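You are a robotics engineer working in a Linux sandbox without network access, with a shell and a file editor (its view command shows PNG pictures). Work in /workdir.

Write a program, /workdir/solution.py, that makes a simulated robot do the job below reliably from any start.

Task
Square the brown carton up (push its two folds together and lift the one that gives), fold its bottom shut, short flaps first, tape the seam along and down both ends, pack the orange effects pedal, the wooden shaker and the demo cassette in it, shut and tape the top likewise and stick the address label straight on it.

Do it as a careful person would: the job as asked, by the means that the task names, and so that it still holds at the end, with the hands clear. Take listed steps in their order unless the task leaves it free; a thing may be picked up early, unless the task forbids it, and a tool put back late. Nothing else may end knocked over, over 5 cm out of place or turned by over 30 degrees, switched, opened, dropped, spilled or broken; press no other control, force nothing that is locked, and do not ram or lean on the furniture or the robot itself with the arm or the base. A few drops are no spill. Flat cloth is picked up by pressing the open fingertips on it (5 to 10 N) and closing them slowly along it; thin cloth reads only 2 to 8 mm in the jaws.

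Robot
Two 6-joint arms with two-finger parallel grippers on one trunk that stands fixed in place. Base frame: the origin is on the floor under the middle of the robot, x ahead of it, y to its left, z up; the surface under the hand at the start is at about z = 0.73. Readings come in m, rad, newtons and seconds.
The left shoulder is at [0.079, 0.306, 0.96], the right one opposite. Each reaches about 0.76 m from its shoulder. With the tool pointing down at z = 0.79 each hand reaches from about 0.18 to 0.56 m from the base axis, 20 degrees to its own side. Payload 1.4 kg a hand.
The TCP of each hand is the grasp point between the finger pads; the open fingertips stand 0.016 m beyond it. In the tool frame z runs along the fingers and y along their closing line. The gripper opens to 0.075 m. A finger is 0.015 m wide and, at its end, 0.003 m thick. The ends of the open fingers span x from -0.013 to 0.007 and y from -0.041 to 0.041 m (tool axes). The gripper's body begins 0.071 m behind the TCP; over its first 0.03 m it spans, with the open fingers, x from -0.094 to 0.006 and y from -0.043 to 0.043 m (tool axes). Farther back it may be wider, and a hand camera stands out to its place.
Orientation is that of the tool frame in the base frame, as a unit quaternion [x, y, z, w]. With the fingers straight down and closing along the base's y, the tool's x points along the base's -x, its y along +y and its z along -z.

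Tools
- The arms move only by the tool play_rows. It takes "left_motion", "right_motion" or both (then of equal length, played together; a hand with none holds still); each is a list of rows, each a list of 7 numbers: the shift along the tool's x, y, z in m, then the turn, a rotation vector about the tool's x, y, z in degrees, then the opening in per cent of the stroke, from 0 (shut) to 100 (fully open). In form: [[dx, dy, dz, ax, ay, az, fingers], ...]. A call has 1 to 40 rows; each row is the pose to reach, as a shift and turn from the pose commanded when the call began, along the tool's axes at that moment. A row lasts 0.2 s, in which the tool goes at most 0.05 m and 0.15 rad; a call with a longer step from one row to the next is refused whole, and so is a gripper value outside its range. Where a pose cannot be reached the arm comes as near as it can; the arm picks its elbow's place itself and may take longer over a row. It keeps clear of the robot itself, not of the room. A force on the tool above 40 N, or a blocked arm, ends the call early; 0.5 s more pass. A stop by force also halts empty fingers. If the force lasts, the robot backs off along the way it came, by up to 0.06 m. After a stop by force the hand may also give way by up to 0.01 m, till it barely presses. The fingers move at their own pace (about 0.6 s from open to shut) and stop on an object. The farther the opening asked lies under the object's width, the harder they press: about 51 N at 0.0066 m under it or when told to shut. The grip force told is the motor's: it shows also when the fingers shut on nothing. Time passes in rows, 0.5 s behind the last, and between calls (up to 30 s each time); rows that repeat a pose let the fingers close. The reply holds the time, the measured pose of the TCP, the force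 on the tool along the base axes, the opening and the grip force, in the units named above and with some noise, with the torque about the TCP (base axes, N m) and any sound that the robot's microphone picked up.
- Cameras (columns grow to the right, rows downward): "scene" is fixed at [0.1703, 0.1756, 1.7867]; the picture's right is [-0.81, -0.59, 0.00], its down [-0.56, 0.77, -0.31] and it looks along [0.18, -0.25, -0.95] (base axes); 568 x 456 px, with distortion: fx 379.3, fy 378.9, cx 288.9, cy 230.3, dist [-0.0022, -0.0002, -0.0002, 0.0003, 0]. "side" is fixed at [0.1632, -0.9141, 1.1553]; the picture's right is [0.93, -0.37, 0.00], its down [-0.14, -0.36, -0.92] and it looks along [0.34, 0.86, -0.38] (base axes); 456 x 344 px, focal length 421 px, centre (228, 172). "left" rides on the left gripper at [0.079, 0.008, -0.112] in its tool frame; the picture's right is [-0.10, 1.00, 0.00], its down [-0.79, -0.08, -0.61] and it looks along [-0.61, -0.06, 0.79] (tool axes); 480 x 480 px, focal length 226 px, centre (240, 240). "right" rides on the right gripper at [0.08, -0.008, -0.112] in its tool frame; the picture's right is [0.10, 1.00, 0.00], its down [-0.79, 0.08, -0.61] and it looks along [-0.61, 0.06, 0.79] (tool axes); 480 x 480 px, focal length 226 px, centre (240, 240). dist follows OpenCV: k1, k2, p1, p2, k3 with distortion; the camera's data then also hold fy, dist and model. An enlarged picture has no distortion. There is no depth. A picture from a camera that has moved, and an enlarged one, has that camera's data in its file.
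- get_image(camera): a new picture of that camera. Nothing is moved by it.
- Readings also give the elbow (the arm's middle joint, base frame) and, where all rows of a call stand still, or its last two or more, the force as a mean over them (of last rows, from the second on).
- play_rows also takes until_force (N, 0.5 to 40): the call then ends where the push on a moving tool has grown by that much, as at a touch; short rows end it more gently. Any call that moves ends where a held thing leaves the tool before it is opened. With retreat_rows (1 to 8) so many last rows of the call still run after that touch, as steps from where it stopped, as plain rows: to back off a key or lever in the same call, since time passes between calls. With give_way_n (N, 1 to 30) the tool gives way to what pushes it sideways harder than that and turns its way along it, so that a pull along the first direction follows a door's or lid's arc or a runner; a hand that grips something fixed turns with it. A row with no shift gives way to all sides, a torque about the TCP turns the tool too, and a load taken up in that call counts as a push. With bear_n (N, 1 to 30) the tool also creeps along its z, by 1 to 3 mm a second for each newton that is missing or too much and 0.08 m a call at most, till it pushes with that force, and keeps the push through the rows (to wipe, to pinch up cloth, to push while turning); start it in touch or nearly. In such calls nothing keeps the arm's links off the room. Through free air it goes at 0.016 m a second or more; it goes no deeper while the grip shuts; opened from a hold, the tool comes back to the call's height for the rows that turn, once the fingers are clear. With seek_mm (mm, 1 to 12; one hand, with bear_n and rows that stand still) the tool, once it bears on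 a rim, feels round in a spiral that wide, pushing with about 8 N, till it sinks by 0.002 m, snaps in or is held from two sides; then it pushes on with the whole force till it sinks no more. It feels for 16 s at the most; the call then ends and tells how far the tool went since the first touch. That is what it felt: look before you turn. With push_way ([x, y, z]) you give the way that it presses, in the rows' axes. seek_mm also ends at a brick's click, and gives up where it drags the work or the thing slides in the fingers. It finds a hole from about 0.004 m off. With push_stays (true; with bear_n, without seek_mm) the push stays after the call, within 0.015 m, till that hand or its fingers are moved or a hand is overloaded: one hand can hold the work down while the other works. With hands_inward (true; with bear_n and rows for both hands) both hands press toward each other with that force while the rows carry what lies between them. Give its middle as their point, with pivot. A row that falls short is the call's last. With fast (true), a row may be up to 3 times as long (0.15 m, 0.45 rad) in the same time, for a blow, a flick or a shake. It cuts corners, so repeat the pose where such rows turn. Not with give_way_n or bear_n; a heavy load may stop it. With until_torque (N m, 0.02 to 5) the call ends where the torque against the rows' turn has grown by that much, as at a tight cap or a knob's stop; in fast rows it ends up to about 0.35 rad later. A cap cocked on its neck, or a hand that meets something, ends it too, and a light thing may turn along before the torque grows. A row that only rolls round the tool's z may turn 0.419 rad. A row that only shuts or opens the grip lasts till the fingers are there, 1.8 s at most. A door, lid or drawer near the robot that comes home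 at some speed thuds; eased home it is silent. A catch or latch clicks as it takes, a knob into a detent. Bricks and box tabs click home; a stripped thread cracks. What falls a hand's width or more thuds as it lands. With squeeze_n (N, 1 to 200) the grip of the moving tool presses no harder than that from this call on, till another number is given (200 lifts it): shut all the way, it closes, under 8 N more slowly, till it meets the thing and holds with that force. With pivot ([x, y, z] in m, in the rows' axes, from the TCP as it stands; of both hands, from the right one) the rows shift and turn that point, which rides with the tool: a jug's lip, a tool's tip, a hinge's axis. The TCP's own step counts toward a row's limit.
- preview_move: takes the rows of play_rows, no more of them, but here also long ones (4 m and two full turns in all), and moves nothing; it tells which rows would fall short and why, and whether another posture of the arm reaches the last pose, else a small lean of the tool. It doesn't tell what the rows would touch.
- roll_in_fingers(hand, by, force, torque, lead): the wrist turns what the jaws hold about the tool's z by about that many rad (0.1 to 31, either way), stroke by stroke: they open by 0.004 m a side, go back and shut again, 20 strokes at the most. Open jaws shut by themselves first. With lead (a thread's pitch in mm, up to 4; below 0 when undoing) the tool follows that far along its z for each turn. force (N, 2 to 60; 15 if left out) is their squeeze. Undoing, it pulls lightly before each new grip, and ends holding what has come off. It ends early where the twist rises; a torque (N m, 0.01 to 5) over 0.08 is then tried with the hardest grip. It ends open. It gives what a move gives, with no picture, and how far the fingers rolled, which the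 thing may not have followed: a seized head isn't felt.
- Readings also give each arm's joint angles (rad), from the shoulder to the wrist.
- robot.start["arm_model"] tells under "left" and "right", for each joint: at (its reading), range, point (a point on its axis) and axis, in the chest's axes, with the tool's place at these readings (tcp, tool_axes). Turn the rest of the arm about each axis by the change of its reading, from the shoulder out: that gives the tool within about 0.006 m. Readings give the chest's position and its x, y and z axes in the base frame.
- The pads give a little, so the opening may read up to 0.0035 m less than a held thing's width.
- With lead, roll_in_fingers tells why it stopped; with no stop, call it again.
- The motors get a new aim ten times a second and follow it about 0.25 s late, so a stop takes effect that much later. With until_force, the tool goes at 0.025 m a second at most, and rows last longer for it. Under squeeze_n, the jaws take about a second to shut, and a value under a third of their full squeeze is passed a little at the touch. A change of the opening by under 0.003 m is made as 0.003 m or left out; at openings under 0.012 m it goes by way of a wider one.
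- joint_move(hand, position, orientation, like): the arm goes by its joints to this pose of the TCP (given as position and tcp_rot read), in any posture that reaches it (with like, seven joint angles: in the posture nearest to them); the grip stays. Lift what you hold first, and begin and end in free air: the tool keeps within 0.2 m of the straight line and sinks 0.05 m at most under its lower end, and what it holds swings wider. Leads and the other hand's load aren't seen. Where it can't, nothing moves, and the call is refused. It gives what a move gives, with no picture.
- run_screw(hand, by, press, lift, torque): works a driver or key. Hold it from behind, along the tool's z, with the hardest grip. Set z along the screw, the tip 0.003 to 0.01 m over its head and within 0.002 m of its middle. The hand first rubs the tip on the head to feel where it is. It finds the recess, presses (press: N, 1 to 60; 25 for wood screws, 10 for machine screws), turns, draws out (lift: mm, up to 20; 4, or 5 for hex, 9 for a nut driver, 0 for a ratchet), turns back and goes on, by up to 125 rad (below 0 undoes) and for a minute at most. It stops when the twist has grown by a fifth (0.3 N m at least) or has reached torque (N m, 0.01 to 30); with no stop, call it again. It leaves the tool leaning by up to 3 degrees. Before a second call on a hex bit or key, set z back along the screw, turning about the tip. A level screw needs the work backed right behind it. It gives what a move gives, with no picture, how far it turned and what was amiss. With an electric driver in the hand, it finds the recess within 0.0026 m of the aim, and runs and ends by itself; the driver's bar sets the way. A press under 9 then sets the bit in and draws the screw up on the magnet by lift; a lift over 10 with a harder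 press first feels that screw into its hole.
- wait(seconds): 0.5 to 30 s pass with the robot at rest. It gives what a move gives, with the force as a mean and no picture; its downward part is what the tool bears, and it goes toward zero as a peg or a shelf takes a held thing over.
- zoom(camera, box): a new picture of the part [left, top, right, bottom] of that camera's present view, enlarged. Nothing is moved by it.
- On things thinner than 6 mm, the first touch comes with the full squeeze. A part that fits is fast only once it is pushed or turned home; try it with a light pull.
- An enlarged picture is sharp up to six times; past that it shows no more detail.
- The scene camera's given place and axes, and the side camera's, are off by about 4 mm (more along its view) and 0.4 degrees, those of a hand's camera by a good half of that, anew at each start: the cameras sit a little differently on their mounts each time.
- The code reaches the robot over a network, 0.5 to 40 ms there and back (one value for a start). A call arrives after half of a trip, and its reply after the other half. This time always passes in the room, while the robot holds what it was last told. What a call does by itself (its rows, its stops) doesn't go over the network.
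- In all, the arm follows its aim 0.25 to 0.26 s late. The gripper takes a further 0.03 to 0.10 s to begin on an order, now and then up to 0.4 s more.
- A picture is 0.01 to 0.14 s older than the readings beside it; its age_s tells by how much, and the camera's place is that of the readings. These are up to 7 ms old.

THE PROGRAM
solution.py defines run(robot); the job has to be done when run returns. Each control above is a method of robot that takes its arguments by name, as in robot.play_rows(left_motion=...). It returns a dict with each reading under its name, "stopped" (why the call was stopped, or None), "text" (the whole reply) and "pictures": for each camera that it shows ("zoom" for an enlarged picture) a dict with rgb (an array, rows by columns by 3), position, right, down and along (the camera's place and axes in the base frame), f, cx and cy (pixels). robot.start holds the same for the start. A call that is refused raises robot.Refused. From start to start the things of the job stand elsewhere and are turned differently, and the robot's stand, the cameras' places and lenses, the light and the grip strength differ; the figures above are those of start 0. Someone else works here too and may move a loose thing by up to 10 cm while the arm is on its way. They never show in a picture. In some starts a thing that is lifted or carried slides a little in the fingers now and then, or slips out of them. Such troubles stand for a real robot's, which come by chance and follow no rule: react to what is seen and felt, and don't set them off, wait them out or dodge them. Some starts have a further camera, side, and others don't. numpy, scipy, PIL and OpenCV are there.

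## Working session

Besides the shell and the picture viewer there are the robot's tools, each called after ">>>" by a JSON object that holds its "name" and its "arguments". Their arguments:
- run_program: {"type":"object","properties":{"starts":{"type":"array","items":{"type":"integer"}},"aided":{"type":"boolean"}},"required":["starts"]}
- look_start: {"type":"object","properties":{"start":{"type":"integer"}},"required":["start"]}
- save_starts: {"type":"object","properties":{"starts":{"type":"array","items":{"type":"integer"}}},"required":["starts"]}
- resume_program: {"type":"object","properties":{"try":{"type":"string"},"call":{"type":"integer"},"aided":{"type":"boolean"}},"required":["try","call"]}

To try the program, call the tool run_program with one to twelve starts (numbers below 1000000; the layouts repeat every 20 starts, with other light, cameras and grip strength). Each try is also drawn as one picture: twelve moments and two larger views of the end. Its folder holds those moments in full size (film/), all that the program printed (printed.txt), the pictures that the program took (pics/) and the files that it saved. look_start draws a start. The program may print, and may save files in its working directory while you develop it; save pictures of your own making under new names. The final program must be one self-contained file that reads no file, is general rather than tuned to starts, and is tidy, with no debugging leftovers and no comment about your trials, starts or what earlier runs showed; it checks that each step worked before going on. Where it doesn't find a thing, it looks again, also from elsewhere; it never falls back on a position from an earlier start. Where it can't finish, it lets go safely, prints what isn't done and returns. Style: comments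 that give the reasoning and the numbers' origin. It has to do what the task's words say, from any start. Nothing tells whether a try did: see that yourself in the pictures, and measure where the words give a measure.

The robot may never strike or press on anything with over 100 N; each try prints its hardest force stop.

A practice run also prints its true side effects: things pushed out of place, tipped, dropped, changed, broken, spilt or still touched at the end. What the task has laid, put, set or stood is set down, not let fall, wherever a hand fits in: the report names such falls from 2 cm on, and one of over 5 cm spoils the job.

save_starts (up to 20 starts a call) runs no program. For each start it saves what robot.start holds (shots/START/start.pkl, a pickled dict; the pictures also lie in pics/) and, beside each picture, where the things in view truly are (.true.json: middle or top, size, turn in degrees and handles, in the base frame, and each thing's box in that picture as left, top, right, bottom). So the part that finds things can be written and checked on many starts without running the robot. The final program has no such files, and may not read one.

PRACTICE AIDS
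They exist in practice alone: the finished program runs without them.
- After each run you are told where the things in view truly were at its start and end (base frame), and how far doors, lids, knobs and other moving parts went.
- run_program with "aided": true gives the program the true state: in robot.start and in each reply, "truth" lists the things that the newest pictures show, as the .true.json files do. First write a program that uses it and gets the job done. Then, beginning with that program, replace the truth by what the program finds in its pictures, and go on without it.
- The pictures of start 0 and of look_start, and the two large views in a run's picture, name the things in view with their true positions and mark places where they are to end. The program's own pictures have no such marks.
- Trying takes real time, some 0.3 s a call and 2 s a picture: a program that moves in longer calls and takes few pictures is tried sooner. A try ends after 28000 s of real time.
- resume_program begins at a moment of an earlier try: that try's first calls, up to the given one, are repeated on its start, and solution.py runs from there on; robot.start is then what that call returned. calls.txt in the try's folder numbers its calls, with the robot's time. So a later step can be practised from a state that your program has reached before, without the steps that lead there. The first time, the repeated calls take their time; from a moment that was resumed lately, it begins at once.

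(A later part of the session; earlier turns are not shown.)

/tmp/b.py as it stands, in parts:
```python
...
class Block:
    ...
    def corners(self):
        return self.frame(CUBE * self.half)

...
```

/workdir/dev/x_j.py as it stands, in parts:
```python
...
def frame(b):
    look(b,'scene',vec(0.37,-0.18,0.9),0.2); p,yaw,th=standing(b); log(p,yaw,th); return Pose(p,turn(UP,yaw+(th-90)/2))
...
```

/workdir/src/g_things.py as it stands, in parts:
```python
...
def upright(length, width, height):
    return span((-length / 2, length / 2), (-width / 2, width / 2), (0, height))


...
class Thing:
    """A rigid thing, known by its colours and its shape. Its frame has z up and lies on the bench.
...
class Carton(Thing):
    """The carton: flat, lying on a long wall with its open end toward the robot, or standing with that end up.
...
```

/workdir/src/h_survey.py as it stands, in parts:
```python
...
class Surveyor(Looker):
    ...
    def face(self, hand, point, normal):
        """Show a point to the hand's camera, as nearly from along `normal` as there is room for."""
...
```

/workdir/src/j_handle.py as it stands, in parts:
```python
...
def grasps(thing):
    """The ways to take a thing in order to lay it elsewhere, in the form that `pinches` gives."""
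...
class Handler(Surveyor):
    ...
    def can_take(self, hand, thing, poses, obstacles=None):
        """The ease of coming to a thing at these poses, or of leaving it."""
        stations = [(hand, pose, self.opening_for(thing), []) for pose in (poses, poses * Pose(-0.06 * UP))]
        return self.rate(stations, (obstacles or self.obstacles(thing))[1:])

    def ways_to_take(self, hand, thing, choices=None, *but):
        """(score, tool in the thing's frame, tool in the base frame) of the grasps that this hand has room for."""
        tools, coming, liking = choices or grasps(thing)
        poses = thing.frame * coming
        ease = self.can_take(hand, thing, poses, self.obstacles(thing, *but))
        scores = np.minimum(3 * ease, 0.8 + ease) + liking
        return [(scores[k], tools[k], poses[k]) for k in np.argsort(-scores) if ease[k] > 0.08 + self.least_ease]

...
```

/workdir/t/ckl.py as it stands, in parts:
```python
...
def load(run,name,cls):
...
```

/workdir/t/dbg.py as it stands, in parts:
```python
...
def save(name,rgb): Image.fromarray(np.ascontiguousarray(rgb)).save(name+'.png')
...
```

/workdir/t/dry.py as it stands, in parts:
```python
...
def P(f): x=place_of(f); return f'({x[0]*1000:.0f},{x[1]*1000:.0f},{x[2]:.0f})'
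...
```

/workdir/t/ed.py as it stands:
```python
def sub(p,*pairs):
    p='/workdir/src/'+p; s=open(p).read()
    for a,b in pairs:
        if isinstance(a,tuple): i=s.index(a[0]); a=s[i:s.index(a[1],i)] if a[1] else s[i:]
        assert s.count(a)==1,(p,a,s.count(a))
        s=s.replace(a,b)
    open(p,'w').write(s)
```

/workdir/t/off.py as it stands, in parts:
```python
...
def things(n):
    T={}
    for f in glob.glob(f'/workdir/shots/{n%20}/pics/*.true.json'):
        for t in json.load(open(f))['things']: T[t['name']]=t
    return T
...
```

```bash
cd /workdir; cat src/g_things.py | sed -n 1,175p
```

```text
from f_look import *


def disc(x, y, radius, z0, z1):
    rim = vec(x, y, 0) + radius * heading(np.arange(0, 360, 15))
    return np.vstack([rim + z0 * UP, rim + z1 * UP])


def upright(length, width, height):
    return span((-length / 2, length / 2), (-width / 2, width / 2), (0, height))


def place_of(frame):
    return np.r_[frame.p[:2], bearing(frame.R[:, 0])]


class Thing:
    """A rigid thing, known by its colours and its shape. Its frame has z up and lies on the bench.

    The first colour is its own mark; the others are further ones, or what its edges blur into.
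    `hulls` are the convex parts that have these colours, `blocks` all that it fills.
    """

    berth = 0.0  # the further room that it needs from the moving carton
    bother = 0.8  # what it counts against a plan if it has to be put aside
    least_match = 0.65

    def __init__(self, name, colours, hulls, blocks):
        self.name, self.colours, self.hulls, self.blocks = name, colours, hulls, blocks
        self.frame = self.home = None  # where it is (None in a hand or in the carton), and where it was first seen

    def shape(self, frame=None):
        return [(frame or self.frame)(hull) for hull in self.hulls]

    def solid(self, frame=None):
        return [block.within(frame or self.frame, self.name) for block in self.blocks]

    def middle(self, frame=None):
        return (frame or self.frame)(np.vstack(self.hulls).mean(0))

    def evidence(self, picture, ignore):
        """Evidence of the thing's colours, with its print and knobs filled in and the `ignore` hulls left out."""
        evidence = picture.evidence(*self.colours)
        if ignore:
            evidence = evidence * (silhouette(picture.view, ignore) == 0)
        inside = ndimage.binary_fill_holes(evidence > 0) & (picture.evidence("bench") <= 0)
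        return np.where(inside, np.abs(evidence), evidence)

    def fit(self, pictures, guess, ignore=(), steps=(0.012, 0.012, 10), rounds=3):
        """The best place near `guess` (x, y, degrees), and how well it matches in the best picture."""
        maps = [self.evidence(picture, ignore) for picture in pictures]

        def score(place):
            shape = self.shape(flat_pose(*place))
            return sum(covered(picture.view, evidence, shape) for picture, evidence in zip(pictures, maps))

        place = best_fit(score, guess, steps, rounds)
        shape = self.shape(flat_pose(*place))
        return place, max(agreement(picture.view, evidence, shape) for picture, evidence in zip(pictures, maps))

    def shown(self, picture, frame, ignore):
        """For each of its parts: the share of it that a picture shows in its colours, 0.65 to 1 when all is in sight."""
        view, coloured = picture.view, self.evidence(picture, ignore) > 0
        return [covered(view, coloured, [hull]) / cv2.contourArea(cv2.convexHull(view.pixel(hull).astype(np.float32)))
                for hull in self.shape(frame)]

    def candidates(self, picture, allowed, ignore=()):
        """(place, match) wherever the picture may show the thing, the best first; allowed(point) limits the search."""
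        view, evidence, found = picture.view, self.evidence(picture, ignore), []
        middle, mark = np.vstack(self.hulls).mean(0), picture.evidence(self.colours[0]) > 0

        def merit(fit):
            shape = self.shape(flat_pose(*fit[0]))
            on_another = any(cv2.pointPolygonTest(cv2.convexHull(np.float32(hull[:, :2])), part.mean(0)[:2].tolist(), False) > 0
                             for hull in ignore for part in shape)
            return fit[1] + 2 * covered(view, evidence, shape) / (silhouette(view, shape).sum() + 1) - 0.5 * on_another

        for pixels in blobs(ndimage.binary_opening(evidence > 0), 12)[:25]:
            point = view.hit(pixels.mean(0), BENCH + middle[2])
            if not allowed(point) or mark[pixels[:, 1], pixels[:, 0]].mean() < 0.08:
                continue
            # A patch may be the whole thing or its first part alone.
            for centre in np.unique([middle, self.hulls[0].mean(0)], axis=0):
                places = [np.r_[(point - turn(UP, angle) @ centre)[:2], angle] for angle in range(0, 360, 20)]
                shapes = [self.shape(flat_pose(*place)) for place in places]
                if 0.2 < len(pixels) / (silhouette(view, shapes[0]).sum() + 1) < 4:
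                    scores = np.array([covered(view, evidence, shape) for shape in shapes])
                    peaks = np.flatnonzero(scores == ndimage.maximum_filter1d(scores, 5, mode="wrap"))
                    found += [self.fit([picture], places[k], ignore, rounds=2) for k in peaks[np.argsort(-scores[peaks])[:2]]]
        return sorted((fit for fit in found if fit[1] > 0.5), key=merit, reverse=True)

    def hints(self, picture, allowed, ignore=()):
        """Points where a coarse picture has specks of the thing's own colour, the largest first."""
        mark = (picture.evidence(self.colours[0]) > 0) & (self.evidence(picture, ignore) != 0)
        points = [picture.view.hit(pixels.mean(0), BENCH + 0.03) for pixels in blobs(ndimage.binary_dilation(mark, iterations=2), 30)]
        return [point for point in points if allowed(point)]


class Flap:
    """A flap of the standing carton: the middle of its hinge, its wall's outward normal, the hinge's direction."""

    def __init__(self, hinge, out):
        self.hinge, self.out, self.along = hinge, out, np.cross(UP, out)

    def direction(self, angle):
        """From the hinge to the free edge, with the flap folded inward by this angle."""
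        return np.multiply.outer(cos(angle), UP) - np.multiply.outer(sin(angle), self.out)

    def normal(self, angle):
        return self.direction(angle - 90)

    def point(self, angle, radius, off=0.0):
        return self.hinge + radius * self.direction(angle) + off * self.normal(angle)


class Carton(Thing):
    """The carton: flat, lying on a long wall with its open end toward the robot, or standing with that end up.

    Its frame has x along the long walls, to the right. It lies under the lower wall's middle, or the standing
    carton's. The sides are 0 and 1 (short; left and right) and 2 and 3 (long; lower or near, and upper or far).
    """

    def __init__(self):
        super().__init__("carton", ("card",), FLAT, [])
        # The angle between the walls; those of the flaps at the end being worked on, and how many of them have been
        # folded; whether the other end is shut.
        self.reshape(stance="flat", shear=88.0, flaps=np.zeros(4), folded=0, sealed=False)

    def opened(self):
        return 0.0 if self.stance == "flat" else self.shear

    def depth(self):
        """From the middle of the walls to the end that isn't being worked on."""
        return RIM + (CARD / 2 if self.sealed else FLAP)

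    def panels(self, shear=None, flaps=None):
        """In the carton's frame: the four walls, the four flaps, and those of the other end."""
        shear, flaps = self.shear if shear is None else shear, self.flaps if flaps is None else flaps
        across, tube = heading(shear), Pose(self.depth() * UP)
        if self.stance != "standing":
            tube = Pose((SHORT * across[0], 0, SHORT * across[1] + CARD / 2), turn(vec(1, 0, 0), 90))
        sides = [(s * vec(LONG, 0, 0), s * across, SHORT, LOW_RIM, 0.071) for s in (-1, 1)]
        sides += [(s * SHORT * across, -s * vec(1, 0, 0), LONG, RIM, 0.103) for s in (-1, 1)]
        walls, ends = [], ([], [])
        for (middle, along, half, rim, flap_half), angle in zip(sides, flaps):
            out = np.cross(along, UP)
            walls.append(Block("wall", tube * Pose(middle, np.column_stack([out, along, UP])), (CARD, 2 * half, 2 * rim)))
            for end, way, bend in zip(ends, (UP, -UP), (angle, 90.0 * self.sealed)):
                line = way * cos(bend) - out * sin(bend)
                frame = Pose(middle + rim * way + FLAP / 2 * line, np.column_stack([np.cross(along, line), along, line]))
                end.append(Block("flap", tube * frame, (CARD, 2 * flap_half, FLAP)))
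        return walls + ends[0] + ends[1]

    def reshape(self, **state):
        self.__dict__.update(state)
        self.hulls = FLAT if self.stance == "flat" else [panel.corners() for panel in self.panels()]
        points = np.vstack(self.hulls)
        self.blocks = [span(*np.column_stack([points.min(0), points.max(0)]))]

    def parts(self, which=range(8), **state):
        """Some of the panels, in the base frame."""
        panels = self.panels(**state)
        return [panels[k].within(self.frame) for k in which]

    def top(self):
        """The standing carton's height with its flaps shut."""
        return self.depth() + RIM + CARD / 2

    def body(self):
        return upright(2 * LONG + CARD, 2 * SHORT + CARD, self.top()).within(self.frame, "carton")

    def flap(self, side, frame=None):
        wall = self.panels()[side].within(frame or self.frame)
        return Flap(wall.frame(0, 0, wall.half[2]), wall.frame.R[:, 0])
```

```bash
cd /workdir; grep -n "MARK seal1" -A200 runs/114_start56/log.txt | grep -v "File\|raise\|~~\|self\.\|^[0-9]*-$\|lower\|swing\|peek\|step()" | cut -c1-170 | head -60; grep -h "shift\|uncover" runs/114_start96/log.txt | cut -c1-120; echo; grep -h "shift" runs/114_start56/log.txt | cut -c1-120; python3 - <<'E'
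from PIL import Image
im=Image.open('/workdir/runs/114_start56/film.png'); im.crop((0,400,1280,1000)).save('/workdir/v/a.png')
E
```

```text
167:MARK seal1 call 380 t=766 real 186 MB 280
168-arrange 0 0.24 0.96 [0.9, 1.0, 1.0, 0.95, 0.96, 0.85, 0.69, 0.61]
171-span 0.0
173-span -43.4
175-span -29.8
177-resync left 0.071 0.24
178-[394 t=806] track 0.98 [  0.336  -0.153 -59.392] 89 [0. 0. 0. 0.] | true th=87  [0.402, -0.113, 0.782] -60 90 err [ 1. -3.  1.] 0.6
179-tape [[-0.1, 0.2, -0.0, 0.1, -0.1, -0.1, 0.1, 0.2, 0.8, 0.0, 0.0, -0.0, -0.0, 0.1, 0.2, 0.4, 0.0], [0.0, 1.2, 1.1, 0.9, 1.1, 1.2, 1.3, 1.6, -2.2, 1.2, 1.1, 1.0, 0.6, 
180-places [  0.4   -0.26 -62.  ] [1.01 0.34]
181-places [  0.336  -0.153 -59.392] [-4.32 -4.32]
182-places [  0.4   -0.26 -62.  ] [1.01 0.34]
183-arrange 4 0.61 1.29 [0.82, 1.0, 1.0, 0.82]
184-drag [  0.3363  -0.1534 -59.3924] [  0.4   -0.26 -62.  ] 4
185-[405 t=831] track 0.94 [  0.397  -0.256 -61.455] 89 [0. 0. 0. 0.] | true th=87  [0.464, -0.218, 0.782] -62 90 err [ 1. -3.  1.] 0.5
186-places [  0.397  -0.256 -61.455] [0.96 0.96]
187-places [  0.4   -0.26 -62.  ] [1.01 0.34]
188-MARK turn call 406 t=836 real 81 MB 280
189-confirm effects pedal 0.59 [ 0.3  8.5 -3.6]
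190-[413 t=847] taken effects pedal right 0.0396 [ 0.28  0.   -0.96]
191-stow effects pedal -5 0.224 0.73 [0.26 0.33 0.4  0.47 0.53 0.62 0.68]
192-confirm carton 0.87 [ 4.4 -2.8 -0.3]
199-release [ 45. -41.  49.] [-0.1  0.  -0.3] 0.0396
200-MARK pedal call 425 t=867 real 23 MB 280
201-resync left 0.02 0.24
202-shift shaker left 1.76 [ 0.202   0.0262 90.4661] [ 0.28  0.02 90.  ]
203-confirm shaker 0.96 [-5.7  0.   0.1]
215-a_base.Cramped: the shaker can't be moved
217-[490 t=942] track 0.94 [  0.397  -0.256 -61.076] 89 [0. 0. 0. 0.] | true th=-819  [0.464, -0.218, 0.782] -62 90 err [ 1. -2.  1.] 0.9
218-places [  0.4   -0.26 -62.  ] [1.01 0.34]
219-arrange 5 1.0 1.6 [1.0, 1.0, 1.0, 1.0]
220-drag [  0.3975  -0.2563 -61.0758] [  0.4   -0.26 -62.  ] 5
221-[499 t=962] track 0.94 [  0.397  -0.257 -60.863] 89 [0. 0. 0. 0.] | true th=87  [0.463, -0.218, 0.782] -62 90 err [ 1. -3.  1.] 1.1
222-places [  0.397  -0.257 -60.863] [0.93 0.93]
223-places [  0.4   -0.26 -62.  ] [1.01 0.34]
224-TROUBLE Traceback (most recent call last):
236-a_base.Cramped: the shaker is out of both hands' reach
238-[589 t=1011] track 0.94 [  0.397  -0.257 -60.989] 89 [0. 0. 0. 0.] | true th=-819  [0.463, -0.218, 0.782] -62 90 err [ 2. -3.  1.] 1.0
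239-places [  0.4   -0.26 -62.  ] [1.01 0.34]
240-arrange 5 1.0 1.6 [1.0, 1.0, 1.0, 1.0]
241-drag [  0.3974  -0.257  -60.9893] [  0.4   -0.26 -62.  ] 5
242-[598 t=1031] track 0.94 [  0.397  -0.257 -60.881] 89 [0. 0. 0. 0.] | true th=87 bbf=90 [0.463, -0.218, 0.782] -61 90 err [ 1. -3.  1.] 0.1
243-places [  0.397  -0.257 -60.881] [0.93 0.93]
244-places [  0.4   -0.26 -62.  ] [1.01 0.34]
245-TROUBLE Traceback (most recent call last):
257-a_base.Cramped: the shaker is out of both hands' reach
259-[687 t=1084] track 0.94 [  0.397  -0.257 -60.46 ] 89 [0. 0. 0. 0.] | true th=-819  [0.463, -0.218, 0.782] -61 90 err [ 1. -2.  1.] 0.5
260-places [  0.4   -0.26 -62.  ] [1.01 0.34]
261-arrange 5 1.0 1.6 [1.0, 1.0, 1.0, 1.0]
262-drag [  0.3966  -0.257  -60.4602] [  0.4   -0.26 -62.  ] 5
263-[695 t=1103] track 0.93 [  0.397  -0.258 -60.734] 89 [0. 0. 0. 0.] | true th=87 bbf=90 [0.464, -0.219, 0.782] -62 90 err [ 1. -2.  1.] 1.3
264-places [  0.397  -0.258 -60.734] [0.94 0.94]
265-places [  0.4   -0.26 -62.  ] [1.01 0.34]
266-TROUBLE Traceback (most recent call last):
278-a_base.Cramped: the shaker is out of both hands' reach
280-se bad
281-            ^^^^^^^^^
293-a_base.Cramped: the shaker is out of both hands' reach
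shift tape gun right 3.37 [ 0.3713 -0.5797 10.853 ] [  0.24  -0.6  -90.  ]
shift cassette right 4.48 [ 0.5098 -0.193  82.4119] [ 0.3   0.06 45.  ]
shift tape gun right 4.43 [  0.2409  -0.5993 -89.5523] [ 0.28 -0.56 45.  ]
shift cassette left 5.75 [ 0.3043  0.0622 44.9471] [  0.32   0.06 -45.  ]
shift shaker right 1.32 [ 0.1999  0.0223 90.3427] [  0.32  -0.08 -45.  ]
shift tape gun right 3.6 [ 0.2838 -0.5543 42.778 ] [ 0.3713 -0.5797 10.853 ]

shift tape gun right 3.31 [ 0.3736 -0.5791  9.6174] [  0.26  -0.64 -90.  ]
shift cassette right 4.46 [ 0.5098 -0.1918 83.4285] [  0.28   0.12 -30.  ]
shift tape gun right 4.43 [  0.2586  -0.6407 -89.0174] [ 0.3 -0.6 45. ]
shift shaker left 1.76 [ 0.202   0.0262 90.4661] [ 0.28  0.02 90.  ]
    self.shift(thing, frames[ease > 0.3], (ease + self.nearness(thing, frames))[ease > 0.3])
  File "/workdir/src/j_handle.py", line 317, in shift
```

View /workdir/v/a.png

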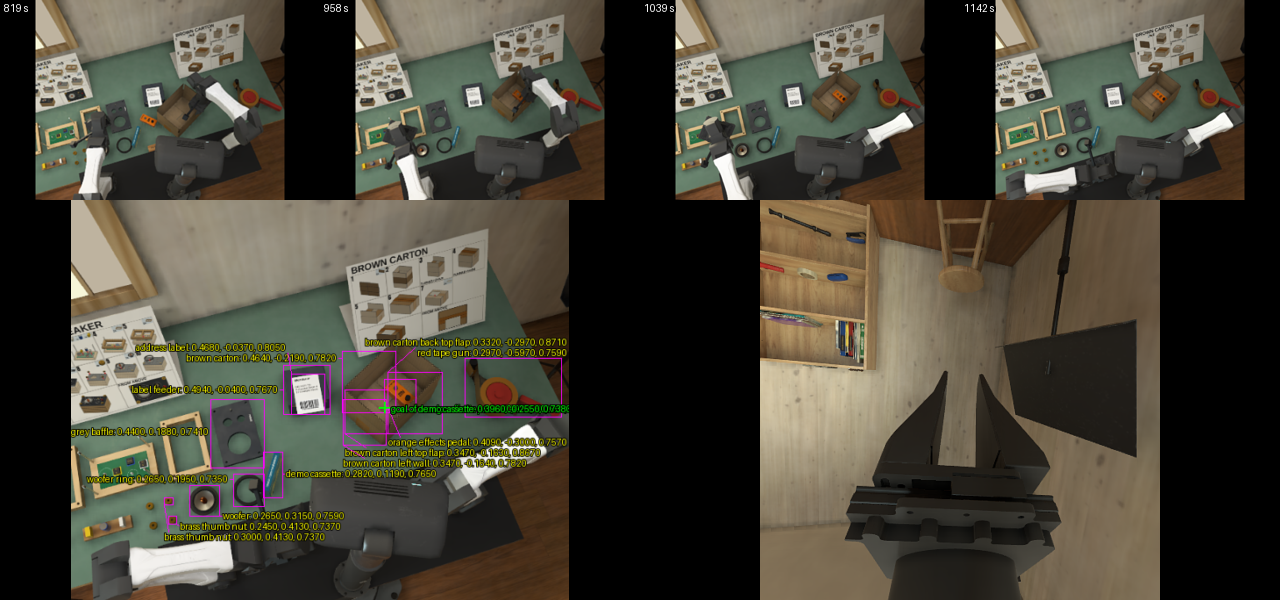

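```bash
cd /workdir; sed -n 426,446p runs/114_start56/calls.txt | cut -c1-100; grep -n "^\[4[2-4][0-9] " runs/114_start56/log.txt | cut -c1-200; ls runs/114_start56/pics | grep -v json | awk -F_ '$1>=425 && $1<=445' | tr '\n' ' '; cd t; cat > p41.py <<'EOF'
from p31 import *
b=load('114_start56','pedal',Dry); t=b.things['shaker']; print(P(t.frame), t.blocks[0].half*2, b.things['cassette'].blocks[0].half*2)
for hand in HANDS:
    tools,coming,liking=grasps(t); poses=t.frame*coming; ease=b.can_take(hand,t,poses)
    for score,tool,pose in b.ways_to_take(hand,t)[:6]:
        print(hand,round(score,2),'along',np.round(pose.R[:,2],2),'y',np.round(pose.R[:,1],2),'tip',np.round(1000*(pose(0,0,TIP)-t.frame.p)),'ease',np.round(b.can_take(hand,t,pose),2))
EOF
python3 p41.py; sed -n 262,319p ../src/g_things.py | grep -n "cassette\|shaker\|pedal" 
```

```text
426 867.5 s zoom
427 867.6 s zoom
428 875.5 s play_rows
429 876.6 s wait
430 876.6 s get_image
431 876.8 s zoom
432 877.0 s zoom
433 879.4 s play_rows
434 880.4 s wait
435 880.4 s get_image
436 890.2 s play_rows
437 891.4 s play_rows
438 892.3 s play_rows
439 893.2 s play_rows
440 893.2 s get_image
441 894.8 s play_rows
442 896.7 s play_rows
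443 898.0 s play_rows
444 899.6 s play_rows
445 903.8 s play_rows
446 903.8 s zoom
430_zoom.png 432_zoom.png 434_zoom.png 436_zoom.png 440_zoom.png 441_zoom.png (194,23,91) [0.1   0.036 0.036] [0.109 0.017 0.07 ]
```

```bash
cd /workdir/t; sed -i "s/^for hand in HANDS:/t.frame=flat_pose(0.202,0.0262,90.47)\nfor hand in HANDS:/" p41.py; python3 p41.py; cd ..; ls runs/114_start56/pics | grep -v json | sed -n '/_left\|_right/p' | tr '\n' ' '; grep -c . runs/114_start56/calls.txt; grep -n "get_image" runs/114_start56/calls.txt | awk '{printf "%s ",$1}' | tr ' ' '\n' | grep -n "^4[0-9][0-9]:" | tr '\n' ' '
```

```text
(194,23,91) [0.1   0.036 0.036] [0.109 0.017 0.07 ]
left -0.8 along [-0.42  0.06 -0.91] y [ 0.81  0.48 -0.34] tip [-2. -1. 16.] ease 0.15
right -0.63 along [-0.51  0.28 -0.81] y [ 0.81  0.48 -0.34] tip [-2. -1. 16.] ease 0.21
right -0.8 along [-0.42  0.06 -0.91] y [ 0.81  0.48 -0.34] tip [-2. -1. 16.] ease 0.15
000_left.png 000_right.png 012_left.png 015_left.png 019_left.png 023_left.png 026_left.png 030_left.png 037_right.png 041_right.png 044_right.png 048_right.png 052_right.png 056_right.png 083_right.png 087_right.png 092_right.png 097_left.png 110_right.png 131_right.png 161_right.png 333_right.png 353_right.png 418_left.png 423_right.png 457_right.png 462_right.png 478_left.png 483_left.png 488_left.png 534_left.png 591_left.png 634_left.png 689_left.png 733_left.png 786_left.png 828_left.png 778
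32:410:410 33:415:415 34:430:430 35:435:435 36:440:440 37:448:448 38:485:485 
```

```bash
cd /workdir; grep -n "def the_things" -A22 src/g_things.py; grep -n "def lay_out" -A42 src/k_open.py; grep -n "def lift_off" -A10 src/*.py; grep -n "def covered" -A28 src/d_sight.py; grep -n "def agreement" -A12 src/d_sight.py
```

```text
231:def the_things():
232-    """The things of the job, with their sizes as measured on pictures. The long side of each is its x."""
233-    pedal = Thing("effects pedal", ("orange", "tape", "yellow"), [upright(0.092, 0.039, 0.031).corners()], [upright(0.092, 0.04, 0.039)])
234-    bar = np.array([(x, 0.0185 * cos(a), 0.018 + 0.0185 * sin(a)) for x in (-0.05, 0.05) for a in range(0, 360, 15)])
235-    bar[:, 1:] = np.clip((bar[:, 1:] - (0, 0.018)) * 1.13, -0.018, 0.018) + (0, 0.018)  # a square with round corners
236-    shaker = Thing("shaker", ("wood", "card"), [bar], [upright(0.1, 0.036, 0.036)])
237-    box = upright(0.109, 0.017, 0.07)
238-    cassette = Thing("cassette", ("blue", "yellow"), [box.corners()], [box])
239-    cassette.berth = 0.03  # it stands on edge and falls at a touch, and a sliding carton strays by that much
240-    cassette.least_match = 0.5  # seen from above, its sides are dull; nothing else is blue
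241-    # The tape gun lies on its side, its handle toward -x and its roller at the far end.
242-    handle = span((-0.153, -0.023), (-0.029, -0.005), (0.013, 0.045))
243-    gun = Thing("tape gun", ("red", "tape", "orange"), [disc(0.036, 0.009, 0.054, 0.005, 0.053), handle.corners()],
244-                [handle, span((-0.018, 0.09), (-0.045, 0.063), (0, 0.058)), span((0.09, 0.155), (-0.065, -0.005), (0, 0.058))])
245-    gun.bother = 1.2  # it needs the most room, and has to be put back
246-    # The label lies on its feeder, 75 mm high, and stands out 23 mm over the front (toward -x).
247-    sheet = span((-0.057, 0.057), (-0.038, 0.038), (0.0745, 0.0755))
248-    label = Thing("label", ("white",), [sheet.corners()], [span((-0.034, 0.086), (-0.06, 0.06), (0, 0.075)), sheet])
249-    label.least_match = 0.8  # it matches by 0.98, and a part of an instruction sheet by up to 0.7
250-    return {thing.name: thing for thing in (Carton(), pedal, cassette, gun, label, shaker)}
251-
252-
253-class Ground:
61:    def lay_out(self):
62-        """Slide the flat carton into the open, to where the hands have room to square it."""
63-        carton = self.carton
64-        x, y = grid(np.arange(-0.08, 0.135, 0.01), np.arange(-0.16, 0.165, 0.01))
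65-        frames = carton.frame.moved(xyz(x, y, 0))
66-        flat = placed(carton.blocks[0].balls(0.012), frames)
67-        room = np.minimum(self.headroom(frames), clearance(flat, self.fixed()) + 0.012)
68-        liking = np.minimum(room / 0.01, 1) + np.minimum(room / 0.05, 0.6) - 5 * np.hypot(x, y)
69-        liking += 15 * np.minimum(self.ground.depth(carton.middle(frames)) - 0.12, 0)
70-        # A first choice by a few styles of each hand; only the best of those places are planned in full.
71-        rough = [np.max([self.judge([(hand, at_fold(frames, 0.004, (0.7, forward, -1), 0), 0.006, [])])[0] for forward in (-0.1, 0.4, 0.9)], 0)
72-                 for hand, at_fold in zip(HANDS, (pusher, lifter))]
73-        which, step = grid(np.argsort(-liking - np.minimum(rough, 0.8).sum(0))[:60], np.arange(4))
74-        slide, ahead, twist = vec((0, 0, 0), (0.06, 0, 0), (0.09, 0.04, 0), (0.09, 0.04, 12))[step].T
75-        home = frames[which]
76-        _, stations, fancy, swept = self.plan_spread(home, home * Pose(xyz(slide, ahead, 0), turn(UP, twist)), 0.004 + 0 * slide)
77-        k = self.arrange(stations, fancy + liking[which], np.concatenate([swept, flat[which]], 1))
78-        if np.hypot(x, y)[which[k]] > 0.005:
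79-            self.slide(home[k:k + 1], vec(0))
80-
81-    def slide(self, goals, liking):
82-        """Press on the top of the flat or shut carton with the open right hand, and slide it to one of these frames.
83-
84-        It can't be turned so: the hand is never so level that both fingers bear.
85-        """
86-        carton, box = self.carton, self.carton.blocks[0]
87-        goal, azimuth, lean = grid(np.arange(len(goals.p)), np.arange(0, 360, 30), np.arange(-30, 31, 15))
88-        tools = tipped(box.frame(0, 0, box.half[2]), aim(heading(azimuth) * sin(lean)[:, None] - np.outer(cos(lean), UP), heading(azimuth)))
89-        start, end = carton.frame * tools, goals[goal] * tools
90-        steps = [Pose.stack([carton.frame.toward(frame, share) for frame in goals]) for share in (0, 0.25, 0.5, 0.75, 1)]
91-        swept = np.concatenate([placed(box.balls(0.012), step) for step in steps[2::2]], 1)
92-        k = self.arrange([("right", pose.moved(rise * UP), 0.06, []) for pose in (start, end) for rise in (0, 0.04)],
93-                         liking[goal] - np.abs(np.abs(lean) - 15) / 100, swept, goal)
94-        log("drag", place_of(carton.frame), place_of(goals[goal[k]]), azimuth[k], lean[k])  #D
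95-        self.make_way("right", Pose.stack([start[k], end[k]]))
96-        self.reach("right", start[k].moved(0.04 * UP), 0.06)
97-        sink = 0.0
98-        for _ in range(4):
99-            self.move({"right": [start[k]] * (not sink) + [self.pressing("right", start[k].moved(-sink * UP), -SLIDE_PRESS * UP)]}, speed=0.05, hold=2)
100-            if self.force("right")[2] > SLIDE_PRESS - 2:
101-                break
102-            sink = max(start[k].p[2] - self.pose("right").p[2], sink) + 0.002
103-        # The pads hold with more than their load, the bench with 0.3 of it.
src/k_open.py:117:    def lift_off(self, hand, aside=0.0):
src/k_open.py-118-        now = self.pose(hand)
src/k_open.py-119-        self.move({hand: [now, now.moved(0.04 * (UP + aside))]}, speed=0.07)
src/k_open.py-120-
src/k_open.py-121-    def plan_spread(self, home, away, at):
src/k_open.py-122-        """For plans that open the carton at `home`, swing it over at `away` and push at these places along its folds:
src/k_open.py-123-        each hand's styles, the stations, the liking, and the balls that the tube goes through."""
src/k_open.py-124-        def stations(hand, k, style):
src/k_open.py-125-            if hand == "left":
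src/k_open.py-126-                poses = [pusher(home[k], at[k], style, 0.005, up) for up in (0.003, 0.04)] + [pusher(away[k], at[k], style, 0, 0.01)]
src/k_open.py-127-            else:
73:def covered(view, evidence, hulls):
74-    return float(np.vdot(evidence, silhouette(view, hulls).astype(np.float32)))
75-
76-
77-def best_fit(score, start, steps, rounds=3):
78-    """The parameters near `start` with the highest score; `steps` are their likely errors."""
79-    x, steps = np.array(start, float), np.array(steps, float)
80-    for size in 0.35 ** np.arange(rounds):
81-        simplex = np.vstack([0 * x, np.eye(len(x))]) - 1 / (len(x) + 1)
82-        simplex[0] = 0
83-        found = optimize.minimize(lambda d: -score(x + d * steps * size), 0 * x, method="Nelder-Mead",
84-                                  options=dict(initial_simplex=simplex, xatol=0.06, fatol=1e9, maxfev=60 * len(x)))
85-        x = x + found.x * steps * size
86-    return x
87-
88-
89-def agreement(view, evidence, hulls):
90-    """How well a shape matches, from 0 to 1: it has the colour inside its outline and lacks it just outside.
91-
92-    A shape with less than half of its outline in sight matches the less for it.
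93-    """
94-    inside = silhouette(view, hulls)
95-    width = int(np.clip(np.sqrt(inside.sum()) / 15, 1, 8))
96-    near, far = (cv2.dilate(inside, np.ones((2 * k + 1,) * 2, np.uint8)) for k in (1, 1 + width))
97-    inner, outer = evidence[inside > 0], evidence[far > near]
98-    whole = cv2.convexHull(view.pixel(np.concatenate(hulls)).astype(np.float32))
99-    share = np.count_nonzero(outer) / (cv2.arcLength(whole, True) * width + 1)
100-    within, without = (np.maximum(part, 0).sum() / (np.abs(part).sum() + 1) for part in (inner, outer))
101-    return float(within - without) * min(1.0, share / 0.5)
89:def agreement(view, evidence, hulls):
90-    """How well a shape matches, from 0 to 1: it has the colour inside its outline and lacks it just outside.
91-
92-    A shape with less than half of its outline in sight matches the less for it.
93-    """
94-    inside = silhouette(view, hulls)
95-    width = int(np.clip(np.sqrt(inside.sum()) / 15, 1, 8))
96-    near, far = (cv2.dilate(inside, np.ones((2 * k + 1,) * 2, np.uint8)) for k in (1, 1 + width))
97-    inner, outer = evidence[inside > 0], evidence[far > near]
98-    whole = cv2.convexHull(view.pixel(np.concatenate(hulls)).astype(np.float32))
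99-    share = np.count_nonzero(outer) / (cv2.arcLength(whole, True) * width + 1)
100-    within, without = (np.maximum(part, 0).sum() / (np.abs(part).sum() + 1) for part in (inner, outer))
101-    return float(within - without) * min(1.0, share / 0.5)
```

```bash
cd /workdir; ls runs/114_start78/pics | grep -v json | tail -40 | head -24 | tr '\n' ' '; python3 - <<'E'
from PIL import Image
im=Image.open('/workdir/runs/114_start78/film.png'); im.crop((0,600,1280,1000)).save('/workdir/v/a.png')
E
cat t/dry.py | head -70
```

```text
554_zoom.png 565_zoom.png 566_zoom.png 572_left.png 574_zoom.png 575_zoom.png 586_zoom.png 587_zoom.png 592_zoom.png 593_zoom.png 594_zoom.png 595_zoom.png 596_zoom.png 605_zoom.png 610_right.png 612_zoom.png 613_zoom.png 624_zoom.png 625_zoom.png 630_right.png 632_zoom.png 633_zoom.png 642_zoom.png 643_zoom.png """Planning-only run: python3 dry.py layout[:seed] ...   (V=1 for the whole log)"""
import os
os.environ['OPENBLAS_NUM_THREADS']=os.environ['OMP_NUM_THREADS']='1'
from ckl import *
import traceback, copy, resource
import q_job
from q_job import *
q_job.traceback=traceback
V=int(os.environ.get('V',0))
OUT=[]
def P(f): x=place_of(f); return f'({x[0]*1000:.0f},{x[1]*1000:.0f},{x[2]:.0f})'
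def lg(*a):
    if V>1 or V and a[0] in('arrange','places','fold','spread','stand','anchor','holder','stow','label','swing'): print('    ',*a)
    if a[0]=='shift': OUT.append(f'{a[1][-6:]}:{a[2][0]}{a[3]}->({a[5][0]*1000:.0f},{a[5][1]*1000:.0f},{a[5][2]:.0f})')
    if a[0]=='TROUBLE': OUT.append('TROUBLE:'+a[1].strip().split('\n')[-1][-40:])
    if a[0]=='uncover': OUT.append(f'uncover{a[1]}/{a[2]}/{a[3]}')
    if a[0]=='spread': OUT.append(f'spread{a[4]},{a[5]},{a[6]}')
    if a[0]=='drag': OUT.append(f'drag->({a[2][0]*1000:.0f},{a[2][1]*1000:.0f},{a[2][2]:.0f})')
    if a[0]=='arrange' and a[2]<0.2: OUT.append(f'[{sys._getframe(2).f_code.co_name} {a[2]}]')
    if a[0]=='anchor' and a[1][0]<0.1: OUT.append(f'[anchor {a[1][0]}]')
    if a[0]=='holder' and a[1]<0.2: OUT.append(f'[holder {a[1]}]')
    if a[0]=='stow' and a[4]<0.2: OUT.append(f'[stow {a[4]}]')
builtins.log=lg; builtins.carton_truth=lambda b:''
_push=Kinematics.pushing
class Dry(Worker):
    def move(s,paths,**o):
        paths={h:[getattr(p,'true',p) for p in (v if isinstance(v,(list,tuple)) else [v])] for h,v in paths.items()}
        return super().move(paths,**o)
    def force(s,h): return vec(0,0,5)
    def land(s,h,p): s.move({h:p}); return 0.0
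    def allowed(s,p): return True
    def taped(s): s.tape_look=vec(2,0); return True
    def seam_contrast(s): return np.zeros((5,2))
    def labelled(s): return True
    def look(s,*a): return types.SimpleNamespace(view=types.SimpleNamespace(rgb=0))
    def hold_shut(s,top):
        try: super().hold_shut(top)
        except Failed as e:
            if 'held shut' not in str(e): raise
    def on_feeder(s): return False
    def jog(s,mm,deg):
        c=s.carton; c.frame=c.frame*Pose(np.r_[s.noise.normal(size=2)*mm/1000*s.nz,0],turn(UP,s.noise.normal()*deg*s.nz))
    def spread(s,q): super().spread(q); s.jog(8,3)
    def stand_up(s,*a): super().stand_up(*a); s.jog(8,3)
    def fold(s,k,t): r=super().fold(k,t); s.jog(5,2); return r
    def tape(s): super().tape(); s.jog(8,3)
    def swing(s,p):
        super().swing(p); s.jog(8,2)
        if s.lie: s.carton.frame*=Pose((0,-0.11,0)); s.carton.reshape(stance='lying')
def pushing(self,pose,*loads):
    c=_push(self,pose,*loads); c.true=pose; return c
Kinematics.pushing=pushing
def state(n):
    run,ground,things=pickle.load(open(f'/workdir/st/{n}.pkl','rb'))
    b=load(run,'survey',Dry); b.ground,b.things,b.carton=ground,things,things['carton']; things['tape gun'].bother=1.2; ground.blocks.append(ground.beside()); return b
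def why(b,hand,pose,opening,near):
    arm=b.arm[hand]; q,m=arm.solve(pose); balls=arm_balls(arm,q,b.carried(hand,opening))
    r={f"{o.name}.{i}:":float(clearance(balls,[o])/0.03) for i,o in enumerate(b.fixed()+b.trunk)}; r['core']=float(b.body_gap(hand,q)/0.03)
    r[f'joint{np.minimum(q-arm.low,arm.high-q).argmin()}']=float(m/0.35); r['near']=float(b.ease(hand,pose,[],[BENCH_TOP]+near,opening))+1e-6
    k=min(r,key=r.get); return f'{hand[0]}:{k}{r[k]:.2f}'
_arr=Handler.arrange
def arr(s,stations,liking,*sw):
    worth,ease=s.judge(stations,*sw); k=int((worth+liking).argmax())
    if ease[k]<0.15: OUT.append('{'+' '.join(why(s,h,p[k],w,n) for h,p,w,n in stations)+('' if not sw else ' swept '+str(min((round(float(clearance(sw[0][sw[1][k] if sw[1:] else k],[o]))/0.03,2),o.name) for o in s.fixed()+s.trunk)))+'}')
    return _arr(s,stations,liking,*sw)
Handler.arrange=arr
_tv=Mover.travel
def tv(s,hand,goal,obstacles,speed=0.24):
    try: return _tv(s,hand,goal,obstacles,speed)
    except Failed:
```

View /workdir/v/a.png

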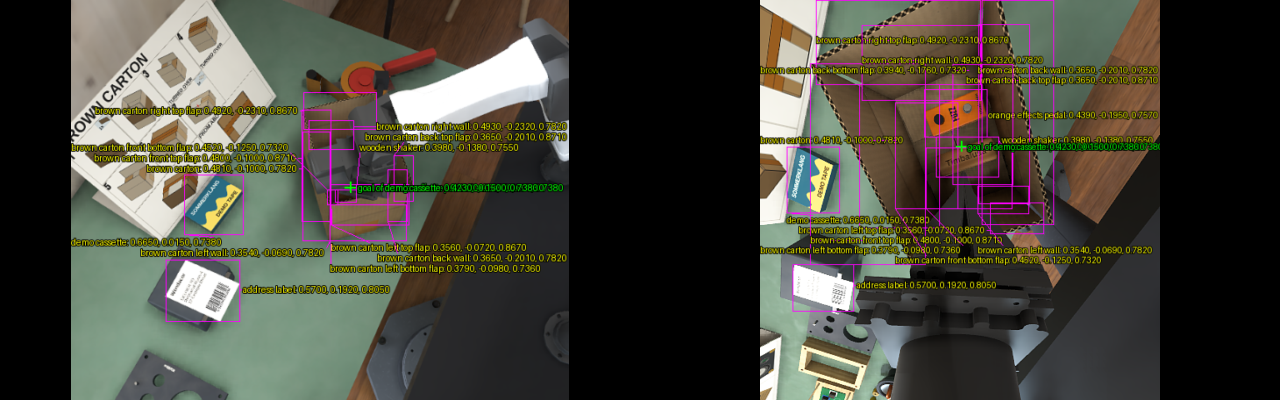

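```bash
cd /workdir; cp -r src old/src_114; grep -n "def showing" -A22 src/f_look.py; grep -n "def park" -A24 src/f_look.py; grep -n "def clear_view" -A12 src/f_look.py; sed -n 103,116p src/k_open.py; grep -n "^class" -A2 src/a_base.py | head -20; cd t; cat > e120.py <<'EOF'
from ed import sub
sub('g_things.py',
('''    least_match = 0.65

    def __init__(self, name, colours, hulls, blocks):''','''    least_match = 0.65
    fallen = False  # only the cassette has two stances

    def __init__(self, name, colours, hulls, blocks):'''),
('''class Flap:''','''class Cassette(Thing):
    """It stands on its long edge, or has fallen on its face."""

    least_match = 0.5  # seen from above, its sides are dull; nothing else is blue

    def __init__(self):
        super().__init__("cassette", ("blue", "yellow"), [], [])
        self.reshape(False)

    def reshape(self, fallen):
        box = upright(0.109, 0.07, 0.017) if fallen else upright(0.109, 0.017, 0.07)
        self.fallen, self.hulls, self.blocks = fallen, [box.corners()], [box]
        self.berth = 0.0 if fallen else 0.03  # on edge it falls at a touch, and a sliding carton strays by that much


class Flap:'''),
(('''    box = upright(0.109, 0.017, 0.07)
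    cassette = Thing(''','''nothing else is blue
    # The tape gun'''),'''    # The tape gun'''),
('(Carton(), pedal, cassette, gun','(Carton(), pedal, Cassette(), gun'))
EOF
cat ed.py
```

```text
95:    def showing(self, hand, point, obstacles):
96-        """Poses that show a point to the hand's camera, and their ease."""
97-        axes = orientations(80)
98-        camera = Pose(R=axes) * CAMERA[hand]
99-        # The fingers cover the lower part of the picture, so the point goes a little above its middle.
100-        line = unit(camera.R[..., 2] - 0.3 * camera.R[..., 1])
101-        poses = Pose(np.vstack([point - far * line - camera.p for far in (0.25, 0.33)]), np.vstack([axes, axes]))
102-        poses = poses[np.tile(camera.R[:, 2, 2], 2) < -0.5]
103-        return poses, self.ease(hand, poses, list(obstacles) + [self.other(hand)], (), 0.0)
104-
105-    def viewpoints(self, hand, point, obstacles, count):
106-        """Some of those poses, with the joints' angles as unlike as can be."""
107-        poses, ease = self.showing(hand, point, obstacles)
108-        poses = poses[ease >= min(0.6, np.sort(ease)[-count])]
109-        q = self.arm[hand].solve(poses)[0]
110-        chosen = [0]
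111-        for _ in range(count):
112-            unlike = np.linalg.norm((q[:, None] - q[chosen]) * vec(2, 1, 1, 1, 1, 0.7), axis=-1).min(1)
113-            chosen.append(int(unlike.argmax()))
114-        return [poses[i] for i in sorted(chosen[1:], key=lambda i: q[i, 5])]
115-
116-    def calibrate(self, place, shots):
117-        """Find the errors of both arms and the three cameras from (camera, joints, *border_map) of the flat carton.
75:    def park(self, hand, obstacles, points=None):
76-        """Draw a hand back beside its shoulder, where it hides the least of `points` from the scene camera."""
77-        arm, side = self.arm[hand], 1 if hand == "left" else -1
78-        poses = Pose.stack([by_tip(arm.base + r * heading(side * azimuth) + rise * UP,
79-                                   sin(lean) * heading(side * azimuth) - cos(lean) * UP, -heading(side * (azimuth + roll)))
80-                            for r, lean in ((0.17, 20), (0.22, 25), (0.27, 45), (0.33, 60)) for rise in (0.02, 0.07)
81-                            for azimuth in (0, 20, 40, 60, 80) for roll in (-45, 0, 45)])
82-        q = arm.solve(poses)[0]
83-        score = np.minimum(self.ease(hand, poses, list(obstacles) + [self.other(hand)]), 0.8)
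84-        score -= 0.03 * np.linalg.norm(q - self.joints(hand), axis=1)
85-        if points is not None:
86-            score += 10 * np.minimum(clearance(arm_balls(arm, q, self.carried(hand)), [self.sight_lines(points)]), 0.02)
87-        self.travel(hand, poses[int(score.argmax())], obstacles)
88-
89-    def clear_view(self, points, obstacles, hands=HANDS):
90-        """Park the hands that stand between the scene camera and these points."""
91-        for h in hands:
92-            if clearance(arm_balls(self.arm[h], self.joints(h), self.carried(h)), [self.sight_lines(points)]) < 0.01:
93-                self.park(h, obstacles, points)
94-
95-    def showing(self, hand, point, obstacles):
96-        """Poses that show a point to the hand's camera, and their ease."""
97-        axes = orientations(80)
98-        camera = Pose(R=axes) * CAMERA[hand]
99-        # The fingers cover the lower part of the picture, so the point goes a little above its middle.
89:    def clear_view(self, points, obstacles, hands=HANDS):
90-        """Park the hands that stand between the scene camera and these points."""
91-        for h in hands:
92-            if clearance(arm_balls(self.arm[h], self.joints(h), self.carried(h)), [self.sight_lines(points)]) < 0.01:
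93-                self.park(h, obstacles, points)
94-
95-    def showing(self, hand, point, obstacles):
96-        """Poses that show a point to the hand's camera, and their ease."""
97-        axes = orientations(80)
98-        camera = Pose(R=axes) * CAMERA[hand]
99-        # The fingers cover the lower part of the picture, so the point goes a little above its middle.
100-        line = unit(camera.R[..., 2] - 0.3 * camera.R[..., 1])
101-        poses = Pose(np.vstack([point - far * line - camera.p for far in (0.25, 0.33)]), np.vstack([axes, axes]))
        # The pads hold with more than their load, the bench with 0.3 of it.
        way = end[k].p - start[k].p
        push = 0.3 * SLIDE_PRESS * way / max(np.linalg.norm(way), 0.02) - SLIDE_PRESS * UP
        self.move({"right": [self.pressing("right", (step[goal[k]] * tools[k]).moved(-sink * UP), push) for step in steps]},
                  speed=0.05, hold=2)
        for _ in range(2):
            miss = (end[k].p - self.pose("right").p) * (1, 1, 0)
            if np.linalg.norm(miss) > 0.004:
                self.move({"right": self.cmd["right"].moved(np.clip(miss, -0.015, 0.015))}, speed=0.05, hold=2)
        peek(self, f"slid {sink:.4f} {np.round(1000 * (self.pose('right').p - end[k].p))} {self.force('right')}")  #D
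        self.lift_off("right")
        carton.frame = goals[goal[k]]
        self.track()

19:class Failed(Exception):
20-    """A step did not work and could not be put right."""
21-
--
23:class Cramped(Failed):
24-    """The hands have no room for a step where the carton is."""
25-
--
27:class Slipped(Failed):
28-    """What a hand held has left it."""
29-
--
78:class Pose:
79-    """A rigid frame, or a stack of them: origin p and axes R (as columns)."""
80-
--
143:class Kinematics:
144-    """One arm's geometry, read from robot.start["arm_model"], for its six real joints.
145-
def sub(p,*pairs):
    p='/workdir/src/'+p; s=open(p).read()
    for a,b in pairs:
        if isinstance(a,tuple): i=s.index(a[0]); a=s[i:s.index(a[1],i)] if a[1] else s[i:]
        assert s.count(a)==1,(p,a,s.count(a))
        s=s.replace(a,b)
    open(p,'w').write(s)
```

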